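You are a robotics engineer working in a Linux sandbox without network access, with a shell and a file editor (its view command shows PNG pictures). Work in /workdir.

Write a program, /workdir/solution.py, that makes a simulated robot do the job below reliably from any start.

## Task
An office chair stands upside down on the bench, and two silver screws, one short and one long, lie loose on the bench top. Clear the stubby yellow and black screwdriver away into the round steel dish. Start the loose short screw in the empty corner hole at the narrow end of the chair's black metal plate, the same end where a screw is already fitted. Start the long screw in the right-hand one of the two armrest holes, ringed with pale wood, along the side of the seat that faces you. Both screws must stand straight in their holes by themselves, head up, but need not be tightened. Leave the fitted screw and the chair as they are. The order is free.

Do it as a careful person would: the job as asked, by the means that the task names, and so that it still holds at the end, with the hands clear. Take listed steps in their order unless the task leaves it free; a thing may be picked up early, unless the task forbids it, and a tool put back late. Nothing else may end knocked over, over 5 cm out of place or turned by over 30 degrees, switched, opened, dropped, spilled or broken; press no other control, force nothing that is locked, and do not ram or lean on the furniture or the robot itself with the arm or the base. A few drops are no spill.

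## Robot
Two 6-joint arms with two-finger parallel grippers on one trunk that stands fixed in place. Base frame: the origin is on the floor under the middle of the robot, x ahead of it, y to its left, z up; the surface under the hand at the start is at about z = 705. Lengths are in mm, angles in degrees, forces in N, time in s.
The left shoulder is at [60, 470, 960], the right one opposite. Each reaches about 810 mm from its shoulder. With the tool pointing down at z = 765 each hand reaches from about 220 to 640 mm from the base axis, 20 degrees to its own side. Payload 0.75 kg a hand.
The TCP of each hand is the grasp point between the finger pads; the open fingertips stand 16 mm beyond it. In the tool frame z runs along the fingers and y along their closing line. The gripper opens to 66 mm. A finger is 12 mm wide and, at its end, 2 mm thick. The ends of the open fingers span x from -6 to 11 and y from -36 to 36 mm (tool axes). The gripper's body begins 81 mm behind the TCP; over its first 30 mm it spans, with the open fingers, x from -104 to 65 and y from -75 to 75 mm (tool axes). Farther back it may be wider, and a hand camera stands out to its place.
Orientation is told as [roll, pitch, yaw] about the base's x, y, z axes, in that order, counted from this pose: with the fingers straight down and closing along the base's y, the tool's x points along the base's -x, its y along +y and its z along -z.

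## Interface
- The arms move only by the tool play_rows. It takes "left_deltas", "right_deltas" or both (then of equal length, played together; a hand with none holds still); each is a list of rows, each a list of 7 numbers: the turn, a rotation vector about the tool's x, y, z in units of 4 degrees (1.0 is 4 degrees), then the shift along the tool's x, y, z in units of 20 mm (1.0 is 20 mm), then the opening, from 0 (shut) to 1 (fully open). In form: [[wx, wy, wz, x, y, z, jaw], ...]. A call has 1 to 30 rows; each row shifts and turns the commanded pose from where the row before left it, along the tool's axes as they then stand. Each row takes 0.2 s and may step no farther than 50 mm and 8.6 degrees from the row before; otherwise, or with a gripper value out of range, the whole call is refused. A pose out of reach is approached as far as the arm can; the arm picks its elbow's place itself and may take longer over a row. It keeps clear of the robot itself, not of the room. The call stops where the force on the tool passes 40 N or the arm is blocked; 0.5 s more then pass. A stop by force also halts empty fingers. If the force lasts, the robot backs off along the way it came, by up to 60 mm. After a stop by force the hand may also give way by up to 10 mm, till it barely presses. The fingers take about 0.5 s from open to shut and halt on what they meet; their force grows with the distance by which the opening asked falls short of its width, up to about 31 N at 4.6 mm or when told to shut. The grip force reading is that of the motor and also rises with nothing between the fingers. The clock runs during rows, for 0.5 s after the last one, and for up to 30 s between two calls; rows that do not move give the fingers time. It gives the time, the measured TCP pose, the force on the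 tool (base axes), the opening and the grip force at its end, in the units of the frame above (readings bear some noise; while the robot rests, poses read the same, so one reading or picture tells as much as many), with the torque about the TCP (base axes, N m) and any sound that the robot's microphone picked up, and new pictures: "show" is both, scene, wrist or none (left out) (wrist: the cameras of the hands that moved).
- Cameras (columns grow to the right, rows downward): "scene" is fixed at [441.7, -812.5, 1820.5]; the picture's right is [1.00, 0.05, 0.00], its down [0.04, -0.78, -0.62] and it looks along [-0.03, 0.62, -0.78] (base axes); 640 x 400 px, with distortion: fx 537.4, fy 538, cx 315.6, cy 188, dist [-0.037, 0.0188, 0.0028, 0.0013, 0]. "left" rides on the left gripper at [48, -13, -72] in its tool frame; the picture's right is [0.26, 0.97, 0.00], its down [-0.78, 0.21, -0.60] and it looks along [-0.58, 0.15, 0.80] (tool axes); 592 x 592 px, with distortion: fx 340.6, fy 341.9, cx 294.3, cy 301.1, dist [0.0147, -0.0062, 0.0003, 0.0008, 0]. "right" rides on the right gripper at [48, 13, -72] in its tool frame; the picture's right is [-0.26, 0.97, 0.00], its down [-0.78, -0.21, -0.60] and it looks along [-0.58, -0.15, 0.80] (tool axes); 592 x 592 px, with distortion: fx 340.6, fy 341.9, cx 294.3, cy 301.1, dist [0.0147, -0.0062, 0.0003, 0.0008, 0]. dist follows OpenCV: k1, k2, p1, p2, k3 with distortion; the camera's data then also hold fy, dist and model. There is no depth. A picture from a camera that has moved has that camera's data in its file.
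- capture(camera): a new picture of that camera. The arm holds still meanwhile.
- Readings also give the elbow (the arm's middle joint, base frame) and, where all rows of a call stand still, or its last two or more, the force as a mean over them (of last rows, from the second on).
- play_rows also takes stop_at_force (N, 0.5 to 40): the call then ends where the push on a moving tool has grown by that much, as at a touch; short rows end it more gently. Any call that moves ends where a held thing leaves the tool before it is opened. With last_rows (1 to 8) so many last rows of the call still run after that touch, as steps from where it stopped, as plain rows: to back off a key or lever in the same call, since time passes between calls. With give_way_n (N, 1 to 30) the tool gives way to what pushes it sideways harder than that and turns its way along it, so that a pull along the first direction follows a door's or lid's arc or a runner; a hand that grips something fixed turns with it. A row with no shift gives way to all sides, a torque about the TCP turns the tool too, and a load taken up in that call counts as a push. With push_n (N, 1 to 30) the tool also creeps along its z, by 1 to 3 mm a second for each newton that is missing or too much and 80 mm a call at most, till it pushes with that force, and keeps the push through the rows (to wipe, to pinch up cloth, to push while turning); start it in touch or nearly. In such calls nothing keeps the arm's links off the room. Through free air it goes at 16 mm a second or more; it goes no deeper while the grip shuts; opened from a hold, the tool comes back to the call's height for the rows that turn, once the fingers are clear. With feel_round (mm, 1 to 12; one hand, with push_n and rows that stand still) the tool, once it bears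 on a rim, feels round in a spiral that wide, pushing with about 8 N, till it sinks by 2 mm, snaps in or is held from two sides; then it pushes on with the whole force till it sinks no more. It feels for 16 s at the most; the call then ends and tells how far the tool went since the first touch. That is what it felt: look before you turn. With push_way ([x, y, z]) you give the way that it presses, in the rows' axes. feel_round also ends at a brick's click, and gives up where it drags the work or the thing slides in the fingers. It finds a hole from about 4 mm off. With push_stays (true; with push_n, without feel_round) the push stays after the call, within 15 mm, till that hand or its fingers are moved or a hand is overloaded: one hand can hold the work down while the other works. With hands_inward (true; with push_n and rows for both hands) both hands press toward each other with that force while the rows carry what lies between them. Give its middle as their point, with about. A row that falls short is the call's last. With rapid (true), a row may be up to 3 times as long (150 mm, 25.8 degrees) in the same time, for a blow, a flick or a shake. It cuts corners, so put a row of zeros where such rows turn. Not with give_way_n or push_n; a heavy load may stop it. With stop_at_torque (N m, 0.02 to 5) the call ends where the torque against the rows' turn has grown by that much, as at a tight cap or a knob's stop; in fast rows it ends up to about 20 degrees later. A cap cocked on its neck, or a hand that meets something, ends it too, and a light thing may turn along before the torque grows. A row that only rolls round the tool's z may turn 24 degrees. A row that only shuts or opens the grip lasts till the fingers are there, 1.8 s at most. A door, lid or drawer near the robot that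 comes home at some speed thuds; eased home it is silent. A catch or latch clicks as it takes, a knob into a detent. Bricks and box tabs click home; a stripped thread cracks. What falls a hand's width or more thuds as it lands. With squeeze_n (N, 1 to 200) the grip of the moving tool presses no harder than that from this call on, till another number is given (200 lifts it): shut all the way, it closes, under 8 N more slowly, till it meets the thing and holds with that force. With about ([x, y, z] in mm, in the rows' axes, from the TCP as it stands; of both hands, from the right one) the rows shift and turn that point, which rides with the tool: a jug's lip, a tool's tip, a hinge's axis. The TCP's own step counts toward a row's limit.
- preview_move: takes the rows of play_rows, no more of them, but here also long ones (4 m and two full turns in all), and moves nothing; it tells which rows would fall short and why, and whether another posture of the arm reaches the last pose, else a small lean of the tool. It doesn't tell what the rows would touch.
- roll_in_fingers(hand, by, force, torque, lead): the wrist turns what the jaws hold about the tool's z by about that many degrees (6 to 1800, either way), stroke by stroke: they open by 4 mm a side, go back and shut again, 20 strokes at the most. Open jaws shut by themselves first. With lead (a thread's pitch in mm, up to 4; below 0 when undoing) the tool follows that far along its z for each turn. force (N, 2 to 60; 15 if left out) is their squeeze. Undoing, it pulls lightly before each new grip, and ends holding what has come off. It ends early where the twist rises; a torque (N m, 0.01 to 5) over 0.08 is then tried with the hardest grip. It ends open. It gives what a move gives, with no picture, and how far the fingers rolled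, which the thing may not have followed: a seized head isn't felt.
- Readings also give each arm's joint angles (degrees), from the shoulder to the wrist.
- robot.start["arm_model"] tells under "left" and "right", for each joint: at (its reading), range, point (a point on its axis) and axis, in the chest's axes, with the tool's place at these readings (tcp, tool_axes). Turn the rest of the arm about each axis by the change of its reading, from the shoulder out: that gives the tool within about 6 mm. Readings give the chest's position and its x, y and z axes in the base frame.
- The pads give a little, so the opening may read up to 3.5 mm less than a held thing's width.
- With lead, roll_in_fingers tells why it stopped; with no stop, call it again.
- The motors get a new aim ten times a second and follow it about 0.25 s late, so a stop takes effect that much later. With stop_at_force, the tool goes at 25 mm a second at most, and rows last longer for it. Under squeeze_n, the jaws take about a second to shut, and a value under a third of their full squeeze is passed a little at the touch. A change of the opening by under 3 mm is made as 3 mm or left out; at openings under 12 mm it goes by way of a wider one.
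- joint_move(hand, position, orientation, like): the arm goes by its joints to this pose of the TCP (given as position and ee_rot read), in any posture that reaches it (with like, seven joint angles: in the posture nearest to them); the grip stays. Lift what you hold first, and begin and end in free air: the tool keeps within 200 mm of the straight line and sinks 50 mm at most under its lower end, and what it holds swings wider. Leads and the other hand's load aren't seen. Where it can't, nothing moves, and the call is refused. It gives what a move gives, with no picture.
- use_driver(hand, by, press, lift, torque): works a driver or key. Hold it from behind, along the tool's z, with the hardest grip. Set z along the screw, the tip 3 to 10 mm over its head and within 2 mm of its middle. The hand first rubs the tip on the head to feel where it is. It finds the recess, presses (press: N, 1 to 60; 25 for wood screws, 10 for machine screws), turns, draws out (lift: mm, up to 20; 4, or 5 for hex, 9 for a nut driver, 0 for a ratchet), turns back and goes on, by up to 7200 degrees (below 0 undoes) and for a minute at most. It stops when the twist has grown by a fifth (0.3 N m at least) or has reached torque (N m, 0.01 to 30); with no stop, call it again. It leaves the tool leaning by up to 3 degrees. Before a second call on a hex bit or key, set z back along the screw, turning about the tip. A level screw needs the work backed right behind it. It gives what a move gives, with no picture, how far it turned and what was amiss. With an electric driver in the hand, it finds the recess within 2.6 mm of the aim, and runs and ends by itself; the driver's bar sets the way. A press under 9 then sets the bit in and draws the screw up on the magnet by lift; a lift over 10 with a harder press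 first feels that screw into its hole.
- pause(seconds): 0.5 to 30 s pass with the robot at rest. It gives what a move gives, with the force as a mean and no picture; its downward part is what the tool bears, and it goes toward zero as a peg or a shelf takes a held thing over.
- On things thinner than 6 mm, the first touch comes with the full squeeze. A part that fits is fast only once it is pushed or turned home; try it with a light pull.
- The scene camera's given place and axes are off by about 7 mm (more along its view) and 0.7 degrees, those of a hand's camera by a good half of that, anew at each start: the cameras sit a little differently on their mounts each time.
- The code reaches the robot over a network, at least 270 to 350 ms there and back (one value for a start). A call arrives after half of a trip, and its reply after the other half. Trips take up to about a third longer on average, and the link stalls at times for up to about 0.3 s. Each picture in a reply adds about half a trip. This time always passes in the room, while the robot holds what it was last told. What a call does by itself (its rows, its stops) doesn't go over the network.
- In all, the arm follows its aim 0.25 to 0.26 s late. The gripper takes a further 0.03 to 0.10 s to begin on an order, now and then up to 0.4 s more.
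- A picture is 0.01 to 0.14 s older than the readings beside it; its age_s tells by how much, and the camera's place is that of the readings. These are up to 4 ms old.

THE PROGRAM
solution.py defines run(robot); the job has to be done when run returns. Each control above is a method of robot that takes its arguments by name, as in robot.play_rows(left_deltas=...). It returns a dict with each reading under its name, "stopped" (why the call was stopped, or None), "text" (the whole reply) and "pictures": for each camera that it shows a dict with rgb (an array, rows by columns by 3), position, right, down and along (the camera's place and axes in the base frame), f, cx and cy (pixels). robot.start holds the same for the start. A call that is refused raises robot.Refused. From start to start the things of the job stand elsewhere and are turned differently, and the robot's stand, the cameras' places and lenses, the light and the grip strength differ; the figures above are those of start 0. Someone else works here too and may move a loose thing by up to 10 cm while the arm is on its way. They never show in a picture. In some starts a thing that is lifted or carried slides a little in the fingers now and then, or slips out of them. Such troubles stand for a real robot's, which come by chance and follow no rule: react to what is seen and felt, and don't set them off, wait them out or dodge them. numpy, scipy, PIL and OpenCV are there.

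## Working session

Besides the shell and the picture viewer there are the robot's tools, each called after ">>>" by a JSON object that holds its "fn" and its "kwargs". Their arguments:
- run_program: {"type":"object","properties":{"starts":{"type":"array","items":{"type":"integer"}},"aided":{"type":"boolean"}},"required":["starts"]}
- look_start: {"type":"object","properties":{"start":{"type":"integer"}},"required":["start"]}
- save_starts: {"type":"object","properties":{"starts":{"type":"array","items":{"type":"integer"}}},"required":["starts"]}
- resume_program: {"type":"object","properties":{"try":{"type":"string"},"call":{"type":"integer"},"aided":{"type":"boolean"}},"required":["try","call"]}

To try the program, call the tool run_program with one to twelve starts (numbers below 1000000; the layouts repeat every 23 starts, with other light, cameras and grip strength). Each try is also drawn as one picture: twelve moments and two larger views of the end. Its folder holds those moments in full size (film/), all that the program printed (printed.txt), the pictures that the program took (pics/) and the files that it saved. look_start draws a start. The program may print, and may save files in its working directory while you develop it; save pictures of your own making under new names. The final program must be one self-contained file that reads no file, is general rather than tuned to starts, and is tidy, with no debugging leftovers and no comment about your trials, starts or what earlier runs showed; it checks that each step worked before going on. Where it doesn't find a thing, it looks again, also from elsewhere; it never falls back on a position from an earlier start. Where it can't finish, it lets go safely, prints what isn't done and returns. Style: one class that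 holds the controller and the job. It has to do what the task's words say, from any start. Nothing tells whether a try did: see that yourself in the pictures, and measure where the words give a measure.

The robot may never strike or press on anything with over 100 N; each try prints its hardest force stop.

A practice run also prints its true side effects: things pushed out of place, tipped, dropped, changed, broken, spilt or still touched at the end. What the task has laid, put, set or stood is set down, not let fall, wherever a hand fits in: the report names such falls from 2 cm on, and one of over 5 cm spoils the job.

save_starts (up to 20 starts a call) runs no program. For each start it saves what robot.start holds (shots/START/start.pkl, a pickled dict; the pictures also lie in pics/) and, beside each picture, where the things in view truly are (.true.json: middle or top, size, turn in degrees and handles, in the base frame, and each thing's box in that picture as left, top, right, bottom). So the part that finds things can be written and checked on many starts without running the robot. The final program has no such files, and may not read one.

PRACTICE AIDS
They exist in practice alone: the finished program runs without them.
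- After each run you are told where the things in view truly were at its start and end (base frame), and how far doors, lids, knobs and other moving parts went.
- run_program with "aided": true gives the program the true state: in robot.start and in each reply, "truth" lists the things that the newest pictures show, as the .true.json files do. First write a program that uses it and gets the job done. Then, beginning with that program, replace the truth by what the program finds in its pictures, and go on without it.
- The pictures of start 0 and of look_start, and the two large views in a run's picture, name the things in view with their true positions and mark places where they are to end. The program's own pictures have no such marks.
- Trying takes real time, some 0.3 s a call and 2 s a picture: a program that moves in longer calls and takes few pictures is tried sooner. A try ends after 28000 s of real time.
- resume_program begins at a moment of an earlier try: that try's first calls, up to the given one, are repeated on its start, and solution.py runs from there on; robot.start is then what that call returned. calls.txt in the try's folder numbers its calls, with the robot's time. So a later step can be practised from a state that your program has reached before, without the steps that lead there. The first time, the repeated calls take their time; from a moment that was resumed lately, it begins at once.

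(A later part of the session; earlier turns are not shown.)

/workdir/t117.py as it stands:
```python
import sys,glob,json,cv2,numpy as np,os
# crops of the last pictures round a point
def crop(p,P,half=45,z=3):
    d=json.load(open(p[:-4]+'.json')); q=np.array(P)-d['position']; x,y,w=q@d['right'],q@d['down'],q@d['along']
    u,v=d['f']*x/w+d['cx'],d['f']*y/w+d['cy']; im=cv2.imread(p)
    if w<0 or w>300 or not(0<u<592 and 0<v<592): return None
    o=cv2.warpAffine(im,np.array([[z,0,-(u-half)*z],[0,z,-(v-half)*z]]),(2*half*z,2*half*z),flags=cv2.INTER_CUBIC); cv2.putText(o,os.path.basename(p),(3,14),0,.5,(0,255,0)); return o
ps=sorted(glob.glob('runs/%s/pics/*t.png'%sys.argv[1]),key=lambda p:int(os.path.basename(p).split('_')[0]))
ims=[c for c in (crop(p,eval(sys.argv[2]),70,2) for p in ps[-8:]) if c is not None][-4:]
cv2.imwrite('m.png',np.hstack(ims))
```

```bash
cd /workdir; python3 t117.py 067_start213 "[460,-115,797]"; cp m.png m1.png; python3 t117.py 067_start220 "[460,-165,797]"; cp m.png m2.png; python3 t117.py 067_start212 "[571,-177,791]"; python3 - <<'E'
import cv2,numpy as np
ims=[cv2.imread(p) for p in ('m1.png','m2.png','m.png')]; w=max(i.shape[1] for i in ims)
cv2.imwrite('m.png',np.vstack([np.pad(i,((0,0),(0,w-i.shape[1]),(0,0))) for i in ims]))
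E
```

```text
(no output)
```

View /workdir/m.png

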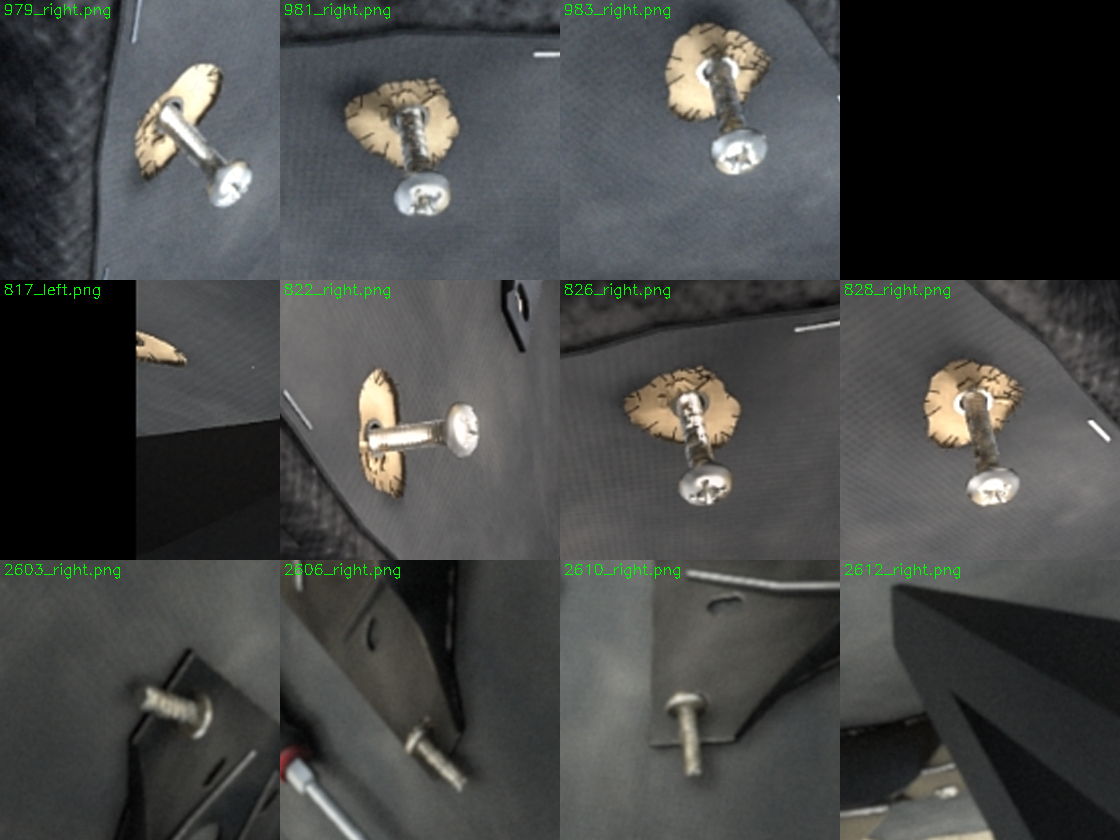

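View /workdir/runs/067_start212/film.png

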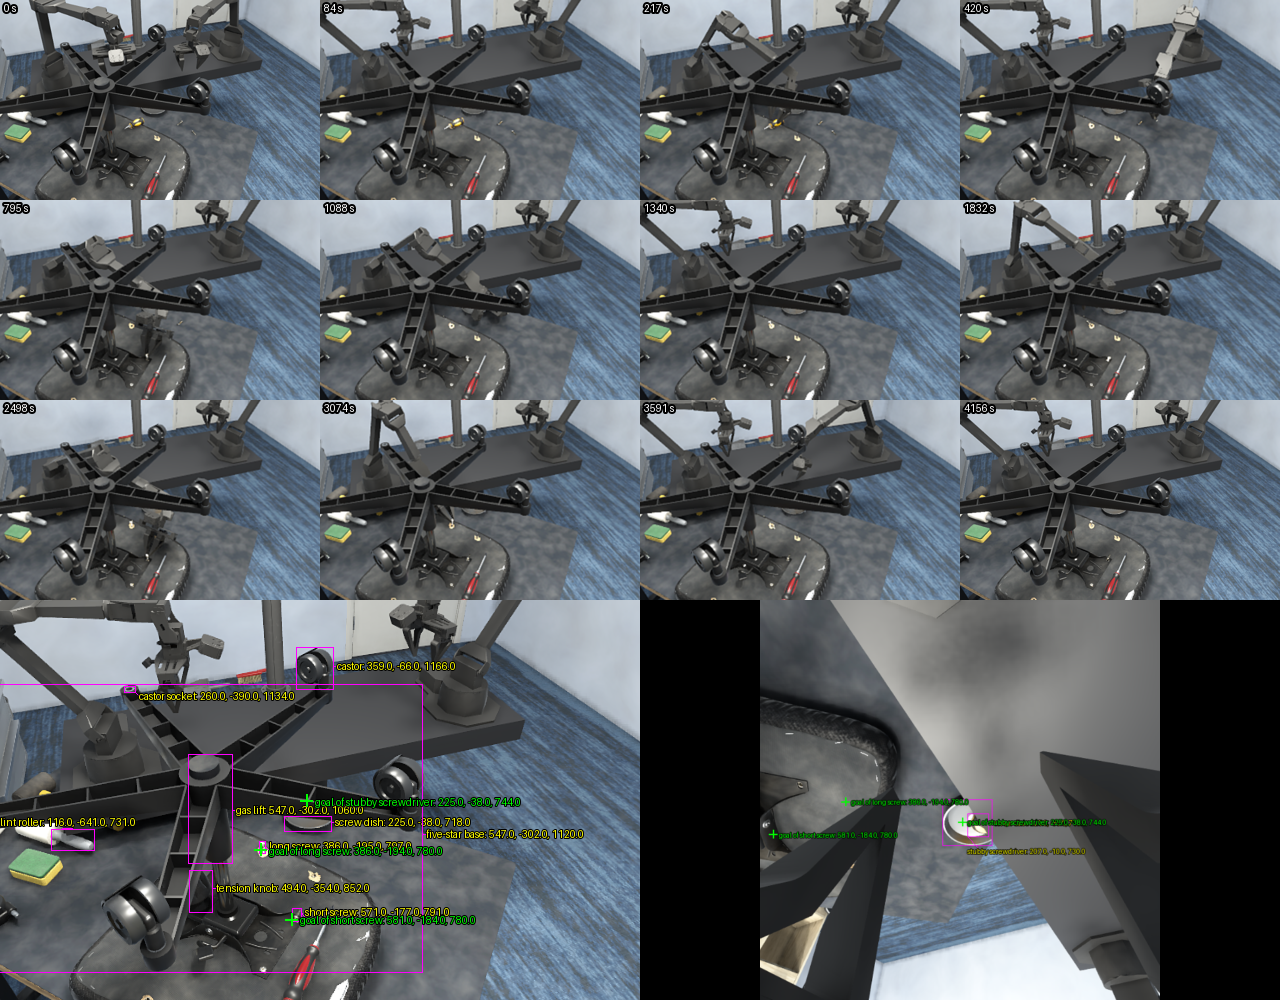

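```bash
cd /workdir && cmp solution.py job.py && echo same && wc -l solution.py && python -m py_compile solution.py && echo ok && grep -n "open(\|pickle\|np.load\|imread\|imwrite\|truth" solution.py; ls runs | tail -15
```

```text
same
1507 solution.py
ok
066_start206
066_start207
066_start208
066_start209
067_start210
067_start211
067_start212
067_start213
067_start214
067_start215
067_start216
067_start217
067_start218
067_start219
067_start220
```

```bash
cd /workdir && sed -n 1,520p solution.py
```

```text
"""Puts the stubby screwdriver into the dish and starts two screws in an upturned office chair.

Lengths are in mm and angles in degrees. A pose is a place and a matrix whose columns are the tool's axes.
"""
from functools import partial
from itertools import product
from types import SimpleNamespace as Record

import cv2
import numpy as np
from scipy import ndimage
from scipy.optimize import least_squares
from scipy.spatial.transform import Rotation

HANDS = ('left', 'right')
OTHER = {'left': 'right', 'right': 'left'}
JOINTS = [0, 1, 3, 4, 5, 6]                  # the readings that belong to real joints
UP = np.array([0., 0., 1.])
TOOL_DOWN = np.diag([-1., 1., -1.])          # the tool's axes at roll = pitch = yaw = 0
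FULL_OPENING = 66.
SLAB_FRONT, SLAB_TOP = 165., 835.            # the plate that carries the robot's shoulders
BENCH_HEIGHT = 705.                          # as told; measured before anything is touched
HEADROOM = 45.                               # kept over the bench and the seat while travelling
LEVEL_DOUBT = 12.                            # how far from its expected height a top may be felt
FINE_STEP = .8                               # by which a held screw is lowered
RISE = 85.                                   # from how high a hand comes straight down on its work

STEELY = np.float32([-1, 0, 2])              # a mix of red, green and blue in which pale wood is no brighter than cloth

# Balls that cover a hand, as x, y, z (tool axes) and radius.
HAND_BALLS = np.array([[0, 0, -150, 42], [0, 45, -97, 30], [0, -45, -97, 30], [30, 0, -97, 35], [-40, 0, -105, 35],
                       [-78, 0, -92, 36], [48, 0, -72, 22], [0, 28, -55, 24], [0, -28, -55, 24], [0, 0, -15, 18]], float)
# Corners of a finger, with y counted from its pad.
FINGER = np.array([[-2, 0, 16], [9, 0, 16], [-2, 2, 16], [9, 2, 16],
                   [-10, 0, -60], [29, 0, -50], [30, 36, -50], [-10, 36, -60]])
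FINGER_END = FINGER[:2].mean(0)

# The chair's build, in its own axes: the origin is the foot of its column on the upturned face of the seat,
# x runs across the seat away from the robot and y toward the plate's narrow end.
SEAT_THICKNESS = 80.
SEAT_MIDDLE, SEAT_HALF_SIDE, SEAT_CORNER, SEAT_TAPER = np.array([0, 25.]), np.array([242, 235.]), 80., .065
ARMREST_HOLES = np.array([[-190, -38, 0], [-172, 92, 0], [178, 88, 0], [190, -38, 0.]])    # the near right one first
PLATE_HOLE = np.array([-59, 107, 3.])
BLACK_SPOTS = np.array([[-20, -30, 0], [-15, 10, 0], [20, -60, 0], [-60, -90, 0], [-252, -90, 0], [-243, 20, 0.]])
CLOTH_SPOTS = np.array([[-90, 0, 0], [-130, 90, 0], [-150, -130, 0], [0, -155, 0], [-150, 25, 0.]])
HANDY_SPOTS = np.array(list(product((-150, -130, -110), (0, 25, 50, 75), [0.])))    # bare cloth to lay a screw on
# Rods that cover its housing, knob and column, and one leg of the star with its castor: both ends and a radius.
CHAIR_RODS = np.array([[0, -50, 10, 0, 45, 10, 42], [0, -64, 22, 0, -82, 90, 32], [0, 0, 0, 0, 0, 330, 30.]])
LEG_RODS = np.array([[0, 0, 305, 300, 0, 343, 12], [295, 0, 360, 295, 0, 392, 22.]])
LEG_BERTH = 18.                              # added to the legs' radii, as their place is known only roughly

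SCREW_LENGTHS = {'short screw': 26., 'long screw': 34.}
HOLES = {'short screw': PLATE_HOLE, 'long screw': ARMREST_HOLES[0]}
PLATE_THICKNESS, SLOT_RADIUS, SLOT_STRETCH = 3., 4., 3.
BORE_RADIUS, NUT_RADIUS, BORE_DEPTH, BORE_TURN = 3.6, 5., 5., -12.
HOLE_GRAIN = .2                              # of the maps on which the holes are looked for
SLANT = 34.                                  # a screw is taken with the fingers leaning this far toward its tip
MOST_SLOPE = 3.                              # a held screw is set down only if it is this near to upright
MOST_SWING = 14.                             # a screw that has swung this far in the fingers is taken anew
REST_LEAN = 2.4                              # by this much a screw is drawn toward a corner of its hole
MOST_LEAN = 8.                               # a screw that leans by more than this is started anew
DRAG = 3.5                                   # by this much a screw tips away from the hand that draws it out
TIME_ALLOWED = 7000.                         # seconds, after which nothing more is begun
# Where a screw's tip is tried, as offsets from the hole's seen middle: away from the camera, and sideways.
# None stands for a touch beside the hole.
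AIMS = [None, (-.3, 0), (-1, 0), (.3, 0), None, (-.3, 0), (-.3, .6), (-.3, -.6), (-1.5, 0), (1, 0), (-.9, -.5), (.3, .5)]
SHANK_RADIUS, HEAD_RADIUS, HEAD_HEIGHT = 3., 6.5, 4.
HANDLE_RADIUS, BELLY = 15.5, 20.             # the screwdriver's handle is thickest this far behind its middle
DISH_RADIUS, DISH_HEIGHT, FLOOR_RADIUS, DISH_FLOOR = 69., 26., 56.5, 5.

# Postures to look round from: the wrist's place, and the tool's azimuth, tilt and roll.
OUTLOOKS = [((140, 210, 1240), 50, 10), ((140, 210, 1240), 22, 12), ((140, 210, 1240), -5, 8), ((200, 210, 1120), 20, 10, -40),
            ((190, 210, 1020), 10, 35, -90), ((190, 210, 1020), 25, 40)]
MORE_OUTLOOKS = [((150, 300, 1240), 40, 12), ((150, 130, 1240), 5, 12), ((150, 130, 1240), 65, 12), ((180, 210, 1100), -15, 20)]


def unit(v):
    v = np.asarray(v, float)
    return v / np.linalg.norm(v, axis=-1, keepdims=True)


def length(v):
    return np.linalg.norm(v, axis=-1)


def wrap(angle):
    return (np.asarray(angle) + 180) % 360 - 180


def bearing(v):
    v = np.asarray(v)
    return np.degrees(np.arctan2(v[..., 1], v[..., 0]))


def rotation(vector):
    return Rotation.from_rotvec(vector, degrees=True).as_matrix()


def rotation_vector(matrix):
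    return Rotation.from_matrix(matrix).as_rotvec(degrees=True)


def about_x(angle):
    return rotation(np.multiply.outer(angle, [1., 0., 0.]))


def about_y(angle):
    return rotation(np.multiply.outer(angle, [0., 1., 0.]))


def about_z(angle):
    return rotation(np.multiply.outer(angle, UP))


def heading(angle):
    return about_z(angle)[..., 0]


def leaning(azimuth, tilt, roll=0.):
    """Tool axes for fingers that lean from straight down toward an azimuth; at roll 0 the camera trails."""
    return about_z(azimuth) @ about_y(180 - np.asarray(tilt)) @ about_z(roll)


def combinations(*choices):
    """One array per list of choices, together holding every combination."""
    return np.array(list(product(*choices)), float).T


def disc_mean(picture, outer, inner=0.):
    """The mean round every pixel over a disc or a ring; the radii are in pixels."""
    distance = np.hypot(*np.ogrid[-int(outer) - 1:int(outer) + 2, -int(outer) - 1:int(outer) + 2])
    weights = np.clip(outer + .5 - distance, 0, 1) * (np.clip(distance - inner + .5, 0, 1) if inner else 1)
    return cv2.filter2D(picture, -1, weights / weights.sum())


def shifted(picture, offset):
    """For every pixel, the value of the one at this offset from it."""
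    return np.roll(picture, -np.round(offset[:2]).astype(int), (0, 1))


def peak(scores):
    return np.unravel_index(np.argmax(scores), scores.shape)


def sample(picture, spots):
    """A picture's values at (column, row) spots, blended between its pixels."""
    return ndimage.map_coordinates(picture, [spots[..., 1], spots[..., 0]], order=1, mode='nearest')


class ChairJob:
    """The controller of both arms, and the job."""

    def __init__(self, robot):
        self.robot = robot
        self.random = np.random.default_rng(0)
        self.sift = cv2.SIFT_create(1200, contrastThreshold=.015)
        self.arms = {hand: self.build_arm(hand) for hand in HANDS}
        self.views, self.matches = [], []
        self.bench = BENCH_HEIGHT
        self.chair = self.bare_bench = None
        self.last_seen = {}                  # where the loose things were, by name
        self.misses = np.zeros((0, 3))       # where grasps have lately come to nothing
        self.holes = {}
        self.obstacles = {}                  # upright cylinders to keep clear of, by name: the middle of the top and a radius
        self.taken_from = None               # the pose in which the thing in the hand was picked up
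        self.touched = False                 # whether a hand has come down on anything
        self.take_readings(robot.start)
        for hand, arm in self.arms.items():
            picture = robot.start['pictures'][hand]
            place, axes = self.pose(hand)
            arm.camera_place = (picture['position'] - place) @ axes
            arm.camera_axes = rotation(rotation_vector(axes.T @ np.c_[picture['right'], picture['down'], picture['along']]))

    # ------------------------------------------------------------------ kinematics

    def build_arm(self, hand):
        start = self.robot.start
        model = start['arm_model'][hand]
        points = np.array(model['point'])
        upper = points[3] - points[1]
        azimuth = -np.sign(points[1, 1]) * model['at'][0]
        return Record(sign=-np.sign(points[1, 1]), shoulder=start['chest position'] + points[1],
                      upper=length(upper), fore=length(points[5] - points[3]), hand=length(model['tcp'] - points[5]),
                      bend=np.degrees(np.arctan2(upper @ heading(azimuth), upper[2])) - model['at'][1],
                      limits=np.array(model['range'])[JOINTS].T,
                      errors=np.zeros(12),            # of the six joint readings, the camera's place and its axes
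                      command=np.array(start[hand + '_joint angles'])[JOINTS] - [0, .5, 0, 0, 0, 0],
                      setbacks=np.zeros((0, 6)),      # postures in which something has failed
                      jaw=1., joints=None)

    def chain(self, hand, joints):
        """Elbow, wrist, TCP and tool axes for one or many sets of joint angles."""
        arm, q = self.arms[hand], np.asarray(joints, float).T
        plane = about_z(arm.sign * q[0])
        elbow = arm.shoulder + (plane @ about_y(q[1] + arm.bend))[..., 2] * arm.upper
        forearm = plane @ about_y(q[1] + q[2])
        wrist = elbow + forearm[..., 2] * arm.fore
        axes = forearm @ about_z(arm.sign * q[3]) @ about_y(q[4]) @ about_z(arm.sign * q[5])
        return elbow, wrist, wrist + axes[..., 2] * arm.hand, axes

    def joints_for(self, hand, place, axes):
        """Joint angles for one or many poses; a pose out of reach gives a stretched elbow."""
        arm = self.arms[hand]
        wrist = place - axes[..., 2] * arm.hand - arm.shoulder
        span, a, b = length(wrist), arm.upper, arm.fore
        elbow, rise, inner = np.degrees(np.arccos(np.clip(
            [(span ** 2 - a * a - b * b) / (2 * a * b), wrist[..., 2] / span, (span ** 2 + a * a - b * b) / (2 * a * span)],
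            -1, 1)))
        rest = (about_z(bearing(wrist)) @ about_y(rise - inner + elbow)).swapaxes(-1, -2) @ axes
        return np.stack([arm.sign * bearing(wrist), rise - inner - arm.bend, elbow + arm.bend,
                         arm.sign * bearing(rest[..., 2]), np.degrees(np.arccos(np.clip(rest[..., 2, 2], -1, 1))),
                         arm.sign * bearing(rest[..., 2, :] * [-1, 1, 0])], axis=-1)

    def take_readings(self, reply):
        """Keeps a reply; the joint angles are refined by the pose, which is told more finely."""
        self.reply = reply
        for hand, arm in self.arms.items():
            told = np.array(reply[hand + '_joint angles'])[JOINTS]
            axes = Rotation.from_euler('xyz', reply[hand + '_ee_rot'], degrees=True).as_matrix() @ TOOL_DOWN
            fine = self.joints_for(hand, np.array(reply[hand + '_position']), axes)
            arm.joints = fine if np.abs(fine - told).max() < .5 else told

    def joints(self, hand):
        return self.arms[hand].joints + self.arms[hand].errors[:6]

    def pose(self, hand):
        return self.chain(hand, self.joints(hand))[2:]

    def where(self, hand, point):
        place, axes = self.pose(hand)
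        return place + axes @ point

    def width(self, hand):
        return self.reply[hand + '_width']

    # ------------------------------------------------------------------ moving

    def play(self, hand, rows, **options):
        """Plays rows of any number; tells whether all of them ran."""
        for first in range(0, len(rows), 30):
            self.take_readings(self.robot.play_rows(**{hand + '_deltas': rows[first:first + 30]}, **options))
            if self.reply['stopped']:
                self.arms[hand].command = self.arms[hand].joints
                return False
        return True

    def still_row(self, hand):
        return [0.] * 6 + [self.arms[hand].jaw]

    def rows_between(self, hand, start, goal):
        """The rows that take the command straight from one posture to another."""
        (place, next_place), (axes, next_axes) = self.chain(hand, np.array([start, goal]))[2:]
        turn, shift = rotation_vector(axes.T @ next_axes), next_place - place
        count = int(max(length(shift) / 48, length(turn) / 8.4)) + 1
        return [np.r_[turn / count / 4, shift @ axes @ rotation(turn * part / count) / count / 20, self.arms[hand].jaw].tolist()
                for part in range(count)]

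    def slack(self, hand, joints):
        """How far the command has to be behind or ahead of each joint before friction and weight let it move."""
        reach = length((self.chain(hand, joints)[1] - self.arms[hand].shoulder)[:2])
        return np.array([-.15, -1.3 - reach / 700, -.5, -.1, -.3, -.1]), np.array([.15, .5, .4, .1, .2, .1])

    def follow(self, hand, path):
        """Moves through a list of joint angles, leading each joint by its slack; tells whether the arm arrived."""
        arm = self.arms[hand]
        begin = last = arm.joints
        lead, rows = arm.command - arm.joints, []
        for joints in np.asarray(path) - arm.errors[:6]:
            behind, ahead = self.slack(hand, joints)
            command = last + lead
            lead = np.where(joints - last > .03, ahead, np.where(joints - last < -.03, behind, lead))
            rows += self.rows_between(hand, command, joints + lead)
            last = joints
        if not self.play(hand, rows + [self.still_row(hand)]):
            return False
        left_over = np.clip(last + lead - arm.joints, *self.slack(hand, arm.joints))
        arm.command = arm.joints + np.where(np.abs(arm.joints - begin) > .2, lead, left_over)
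        places, axes = self.chain(hand, np.array([arm.joints, last]))[2:]
        return length(places[0] - places[1]) < 30 and length(rotation_vector(axes[0].T @ axes[1])) < 6

    def line_to(self, hand, place, axes=None, step=20.):
        """Moves straight to a pose, by so many mm a row."""
        start, start_axes = self.pose(hand)
        turn = np.zeros(3) if axes is None else rotation_vector(start_axes.T @ axes)
        count = int(max(length(place - start) / step, length(turn) / 5)) + 1
        parts = np.arange(1, count + 1)[:, None] / count
        path = self.joints_for(hand, start + (place - start) * parts, start_axes @ rotation(turn * parts))
        return self.follow(hand, path)

    def nudge(self, hand, offset, point, slacken=False):
        """Moves a point of the tool a little, sideways by the wrist and up or down by the shoulder; the other joints go slack.

        The arm ignores a very small change of its aim, so the rows go by way of a slightly higher one.
        """
        arm, fine = self.arms[hand], np.eye(6)[[1, 3, 4, 5]] / 100
        places, axes = self.chain(hand, self.joints(hand) + np.r_[np.zeros((1, 6)), fine])[2:]
        shifts = (places + axes @ point)[1:] - self.where(hand, point)
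        effect = np.c_[shifts[1:, :2], rotation_vector(axes[2:] @ axes[0].T) / 10]
        behind, ahead = arm.joints + self.slack(hand, arm.joints)
        aim = np.r_[arm.command[0], behind[1] if offset[2] > 0 else max(arm.command[1], ahead[1] - .3), arm.command[2:]]
        if slacken:
            aim[[0, 2]] = arm.joints[[0, 2]]
        aim += np.r_[offset[2] / shifts[0, 2], np.linalg.lstsq(effect.T, np.r_[offset[:2], 0, 0, 0])[0]] @ fine
        higher = aim + 3 / shifts[0, 2] * fine[0]
        rows = self.rows_between(hand, arm.command, higher) + self.rows_between(hand, higher, aim)
        arm.command = aim
        return self.play(hand, rows)

    def lift(self, hand, height):
        return self.line_to(hand, self.pose(hand)[0] + height * UP, step=12)

    def sink(self, hand, place, doubt, point, leeway, step, press=5.):
        """Lowers a point of the tool on a place till the tool bears on something, at most by the doubt under the place.

        Every new aim shakes the hand a little, so none is given while the shoulder is creeping down of itself and
        the point is bound to land within the leeway. Returns where the point has come to rest, or None if stopped.
        """
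        arm, heights, lowest, pressed, self.touched = self.arms[hand], [np.inf] * 2, np.inf, 0., True
        for count in range(90):
            spot = self.where(hand, point)
            reach = spot - arm.shoulder
            height, way = spot[2] - place[2], np.cross(np.cross(UP, reach), reach)
            heights.append(height)
            if not lowest - .3 < height < lowest + .8:
                lowest, pressed = height, 0.
            strain = np.radians(arm.command - arm.joints - self.slack(hand, arm.joints)[1])[1] * length(reach)
            if height < -doubt or max(pressed, strain - 4) > (press if height < doubt else 8):
                break
            miss = (place - spot + way * height / way[2])[:2]
            astray = height > 1 and length(miss) > leeway + height / 20 and pressed < 1.5
            down = step * (height > 5 or heights[-3] - height < step / 2)
            pressed += down
            if not (astray or down):
                self.play(hand, [self.still_row(hand)])
            elif not self.nudge(hand, np.r_[.8 * miss * astray, -down], point, count == 0):
                return None
        return self.where(hand, point)

    def come_down(self, hand, place, axes, doubt, point=np.zeros(3), leeway=1., step=1.5):
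        """Goes to just above a place, and sinks from there."""
        arrived = self.line_to(hand, place + (doubt + 5) * UP - axes @ point, axes, step=10)
        return self.sink(hand, place, doubt, point, leeway, step) if arrived else None

    def set_jaws(self, hand, opening, squeeze=200):
        """Opens or shuts the fingers, with no more than the squeeze; returns the opening at which they have come to rest."""
        self.arms[hand].jaw = float(opening / FULL_OPENING)
        self.play(hand, [self.still_row(hand)] * 4, squeeze_n=squeeze)
        return self.width(hand)

    # ------------------------------------------------------------------ keeping clear

    def balls(self, hand, joints):
        """Middles and radii of balls that cover the arm, for one or many sets of joint angles."""
        arm, q = self.arms[hand], np.asarray(joints).T
        elbow, wrist, place, axes = self.chain(hand, joints)
        corner = arm.shoulder + (about_z(arm.sign * q[0]) @ about_y(q[1]))[..., 2] * 285
        middles = [arm.shoulder + (corner - arm.shoulder) * part for part in (.45, .6, .75, .88, 1)]
        middles += [elbow + (wrist - elbow) * part for part in np.linspace(0, 1, 8)]
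        middles += [place + axes @ ball[:3] for ball in HAND_BALLS]
        return np.stack(middles, axis=-2), np.r_[[28] * 3, 36, 42, 50, 36, [28] * 3, [38] * 3, HAND_BALLS[:, 3]]

    def fit(self, hand, joints):
        """Whether postures lie within the joints' ranges, with the elbow and the wrist not stretched out."""
        low, high = self.arms[hand].limits
        return ((joints > low + 4) & (joints < high - 4)).all(-1) & (np.abs(joints[..., 2] - 103) < 60) & (joints[..., 4] > 12)

    def clearance(self, hand, joints, headroom=0.):
        """The least distance from the arm to the room and to the robot, whose other arm is parked.

        The bench and the seat count as higher by the headroom, for what lies on them and what the hand holds.
        """
        if len(joints) > 400:
            return np.concatenate([self.clearance(hand, half, headroom) for half in np.array_split(joints, 2)])
        points, radii = self.balls(hand, joints)
        x, z = points[..., 0], points[..., 2]
        others, other_radii = self.balls(OTHER[hand], self.parked(OTHER[hand]))
        gaps = [z - self.bench - headroom, np.hypot(np.maximum(x - SLAB_FRONT, 0), np.maximum(z - SLAB_TOP, 0)) - 20,
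                length(points[..., :2]) - 45, (length(points[..., None, :] - others) - other_radii).min(-1) - 10,
                self.chair_distance(points, headroom)]
        gaps += [np.hypot(np.maximum(length(points[..., :2] - top[:2]) - radius, 0), np.maximum(z - top[2], 0))
                 for top, radius in self.obstacles.values()]
        return np.where(self.fit(hand, joints), (np.min(gaps, axis=0) - radii).min(-1), -100)

    def beside_seat(self, points):
        """How far points lie outside the seat's outline, seen from above."""
        flat = ((points - self.chair.place) @ self.chair.axes)[..., :2] - SEAT_MIDDLE
        beyond = np.abs(flat) + flat[..., 1:] * [SEAT_TAPER, 0] - SEAT_HALF_SIDE
        return length(np.maximum(beyond + SEAT_CORNER, 0)) - SEAT_CORNER

    def chair_distance(self, points, headroom=0.):
        """The distance to the chair; as long as it hasn't been found, to wherever it could be."""
        if self.chair is None:
            x, z = points[..., 0], points[..., 2] - self.bench
            return np.minimum(np.maximum(290 - x, 375 - z), np.minimum(430 - x, z - 130))
        local = (points - self.chair.place) @ self.chair.axes
        beside, above = self.beside_seat(points), local[..., 2] - headroom
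        seat = np.where(beside < 0, above, np.hypot(beside, np.maximum(above, 0)))
        starts, runs = self.chair.rods[:, :3], self.chair.rods[:, 3:6] - self.chair.rods[:, :3]
        offsets = local[..., None, :] - starts
        parts = np.clip((offsets * runs).sum(-1) / (runs * runs).sum(-1), 0, 1)
        radii = self.chair.rods[:, 6] + self.chair.berth * (np.arange(len(runs)) >= len(CHAIR_RODS))
        return np.minimum(seat, (length(offsets - parts[..., None] * runs) - radii).min(-1))

    def way_is_free(self, hand, start, goal, margin):
        count = int(np.abs((goal - start) * [3, 3, 2.5, 1.2, 1.2, .8]).max() / 5) + 2
        return self.clearance(hand, np.linspace(start, goal, count)[1:], HEADROOM).min() >= margin

    def route(self, hand, goal, margin):
        """Postures that lead to the goal by free straight moves of the joints, or None."""
        start = self.joints(hand)
        margin = min(margin, self.clearance(hand, np.array([start, goal]), HEADROOM).min() - 1)
        if self.way_is_free(hand, start, goal, margin):
            return [goal]
        between = start + (goal - start) * self.random.random((2000, 6))
        between[::2, 1:3] += (self.parked(hand)[1:3] - between[::2, 1:3]) * self.random.random((1000, 1))
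        stops = self.random.normal(between, self.random.uniform(.1, 1.2, (2000, 1)) * [20, 25, 25, 40, 30, 40])
        stops = stops[self.clearance(hand, stops, HEADROOM) > margin + 3]
        from_start, to_goal = [], []
        for stop in stops[np.argsort(self.effort(stops - start) + self.effort(stops - goal))][:400]:
            leaves, arrives = self.way_is_free(hand, start, stop, margin), self.way_is_free(hand, stop, goal, margin)
            if leaves and arrives:
                return [stop, goal]
            from_start += [stop] * bool(leaves)
            to_goal += [stop] * bool(arrives)
        for first, second in sorted(product(from_start[:30], to_goal[:30]), key=lambda two: self.effort(two[0] - two[1])):
            if self.way_is_free(hand, first, second, margin):
                return [first, second, goal]
        return None

    @staticmethod
    def effort(change):
        return length(change * [2, 2, 2, 1, 1, .6])

    def travel(self, hand, goal):
        """Parks the other arm and moves this one to a posture; tells whether it arrived."""
        return self.park(OTHER[hand]) and self.go_round(hand, goal)

    def go_round(self, hand, goal):
        """Moves to a posture round all that is in the way."""
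        stops = self.route(hand, goal, 20) or self.route(hand, goal, 10)
        if stops is None:
            return False
        path = [self.joints(hand)]
        for stop in stops:
            count = int(np.abs((stop - path[-1]) / [3, 3, 4, 6, 6, 7]).max()) + 2
            path += list(np.linspace(path[-1], stop, count)[1:]) + [stop]
        return self.follow(hand, path[1:])

    def drawn_back(self, hand, wrist, azimuth, tilt, roll=0.):
        """The posture with the wrist at a place on its own side; azimuth and roll count toward the other arm."""
        arm = self.arms[hand]
        axes = leaning(arm.sign * azimuth, tilt, arm.sign * roll)
        return self.joints_for(hand, np.multiply(wrist, [1, -arm.sign, 1]) + axes[:, 2] * arm.hand, axes)

    def parked(self, hand):
        return self.drawn_back(hand, (110, 300, 1230), 75, 0)

    def is_parked(self, hand):
        return np.abs(self.joints(hand) - self.parked(hand)).max() < 5

    def park(self, hand):
        return self.is_parked(hand) or self.go_round(hand, self.parked(hand))

    def rate(self, hand, places, axes, rise):
        """How awkward poses are to which the hand comes down by the rise: infinitely, if out of reach or too near something."""
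        work, entry = self.joints_for(hand, places, axes), self.joints_for(hand, places + rise * UP, axes)
        fit = self.fit(hand, work) & self.fit(hand, entry) & (np.abs(work - entry).max(-1) < 70)
        room = np.zeros(len(work))
        if fit.any():
            room[fit] = np.minimum(self.clearance(hand, work[fit]) + 8, self.clearance(hand, entry[fit], HEADROOM))
        cost = np.maximum(65 - work[:, 2], 0) / 8 + np.maximum(30 - work[:, 4], 0) / 8 + np.maximum(30 - room, 0) / 6
        cost += 2.5 * (np.abs(entry[:, None] - self.arms[hand].setbacks).max(-1) < 20).sum(-1)
        return np.where(room > 13, cost, np.inf)

    def note_setback(self, plan):
        """Makes the postures near one in which something has failed count as more awkward."""
        self.arms[plan.hand].setbacks = np.vstack([self.arms[plan.hand].setbacks, plan.entry])

    def choose(self, hand, places, axes, cost, rise=RISE):
        """The best of many poses that the hand can get to, with the posture from which it comes down; None if there is none."""
        best = Record(cost=np.inf)
        for some in np.array_split(np.argsort(cost), len(cost) // 600 + 1):
            if cost[some].min(initial=np.inf) >= best.cost:
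                break
            total = cost[some] + self.rate(hand, places[some], axes[some], rise)
            if total.min() < best.cost:
                index = some[total.argmin()]
                best = Record(hand=hand, place=places[index], axes=axes[index], cost=total.min(),
                              entry=self.joints_for(hand, places[index] + rise * UP, axes[index]))
        return best if np.isfinite(best.cost) else None

    # ------------------------------------------------------------------ pictures and self-calibration

    def photograph(self, hand):
        self.play(hand, [self.still_row(hand)], show='wrist')
        return self.view_from(hand, self.reply['pictures'][hand])

    def view_from(self, hand, picture):
        lens = np.array([[picture['f'], 0, picture['cx']], [0, picture['fy'], picture['cy']], [0, 0, 1]])
        colours = np.float32(picture['rgb'])
        return Record(hand=hand, joints=self.arms[hand].joints, width=self.width(hand), rgb=picture['rgb'],
                      shade=np.log(cv2.GaussianBlur(colours[..., 0], (0, 0), .6) + 25),
                      warmth=np.log(cv2.GaussianBlur(colours, (0, 0), .9) + 12) @ np.float32([2.5, .4, -2.5]),
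                      steel=np.log(np.maximum(cv2.GaussianBlur(colours, (0, 0), .6) @ STEELY, 0) + 25),
                      lens=lens, distortion=np.array(picture['dist'], float))

    def camera(self, hand, joints, errors=None):
        """The place and axes of a hand's camera at these joint readings."""
        arm = self.arms[hand]
        errors = arm.errors if errors is None else errors
        place, axes = self.chain(hand, joints + errors[:6])[2:]
        return place + axes @ (arm.camera_place + errors[6:9]), axes @ rotation(errors[9:]) @ arm.camera_axes

    def pixels(self, view, points):
        """Where points of the room lie in a picture; far outside it if they are behind the camera."""
        place, axes = self.camera(view.hand, view.joints)
        local = (points - place) @ axes
        x, y = np.moveaxis(np.clip(local[..., :2] / np.maximum(local[..., 2:], 1e-3), -5, 5), -1, 0)
        k1, k2, p1, p2 = view.distortion[:4]
        square = np.minimum(x * x + y * y, 2)
```

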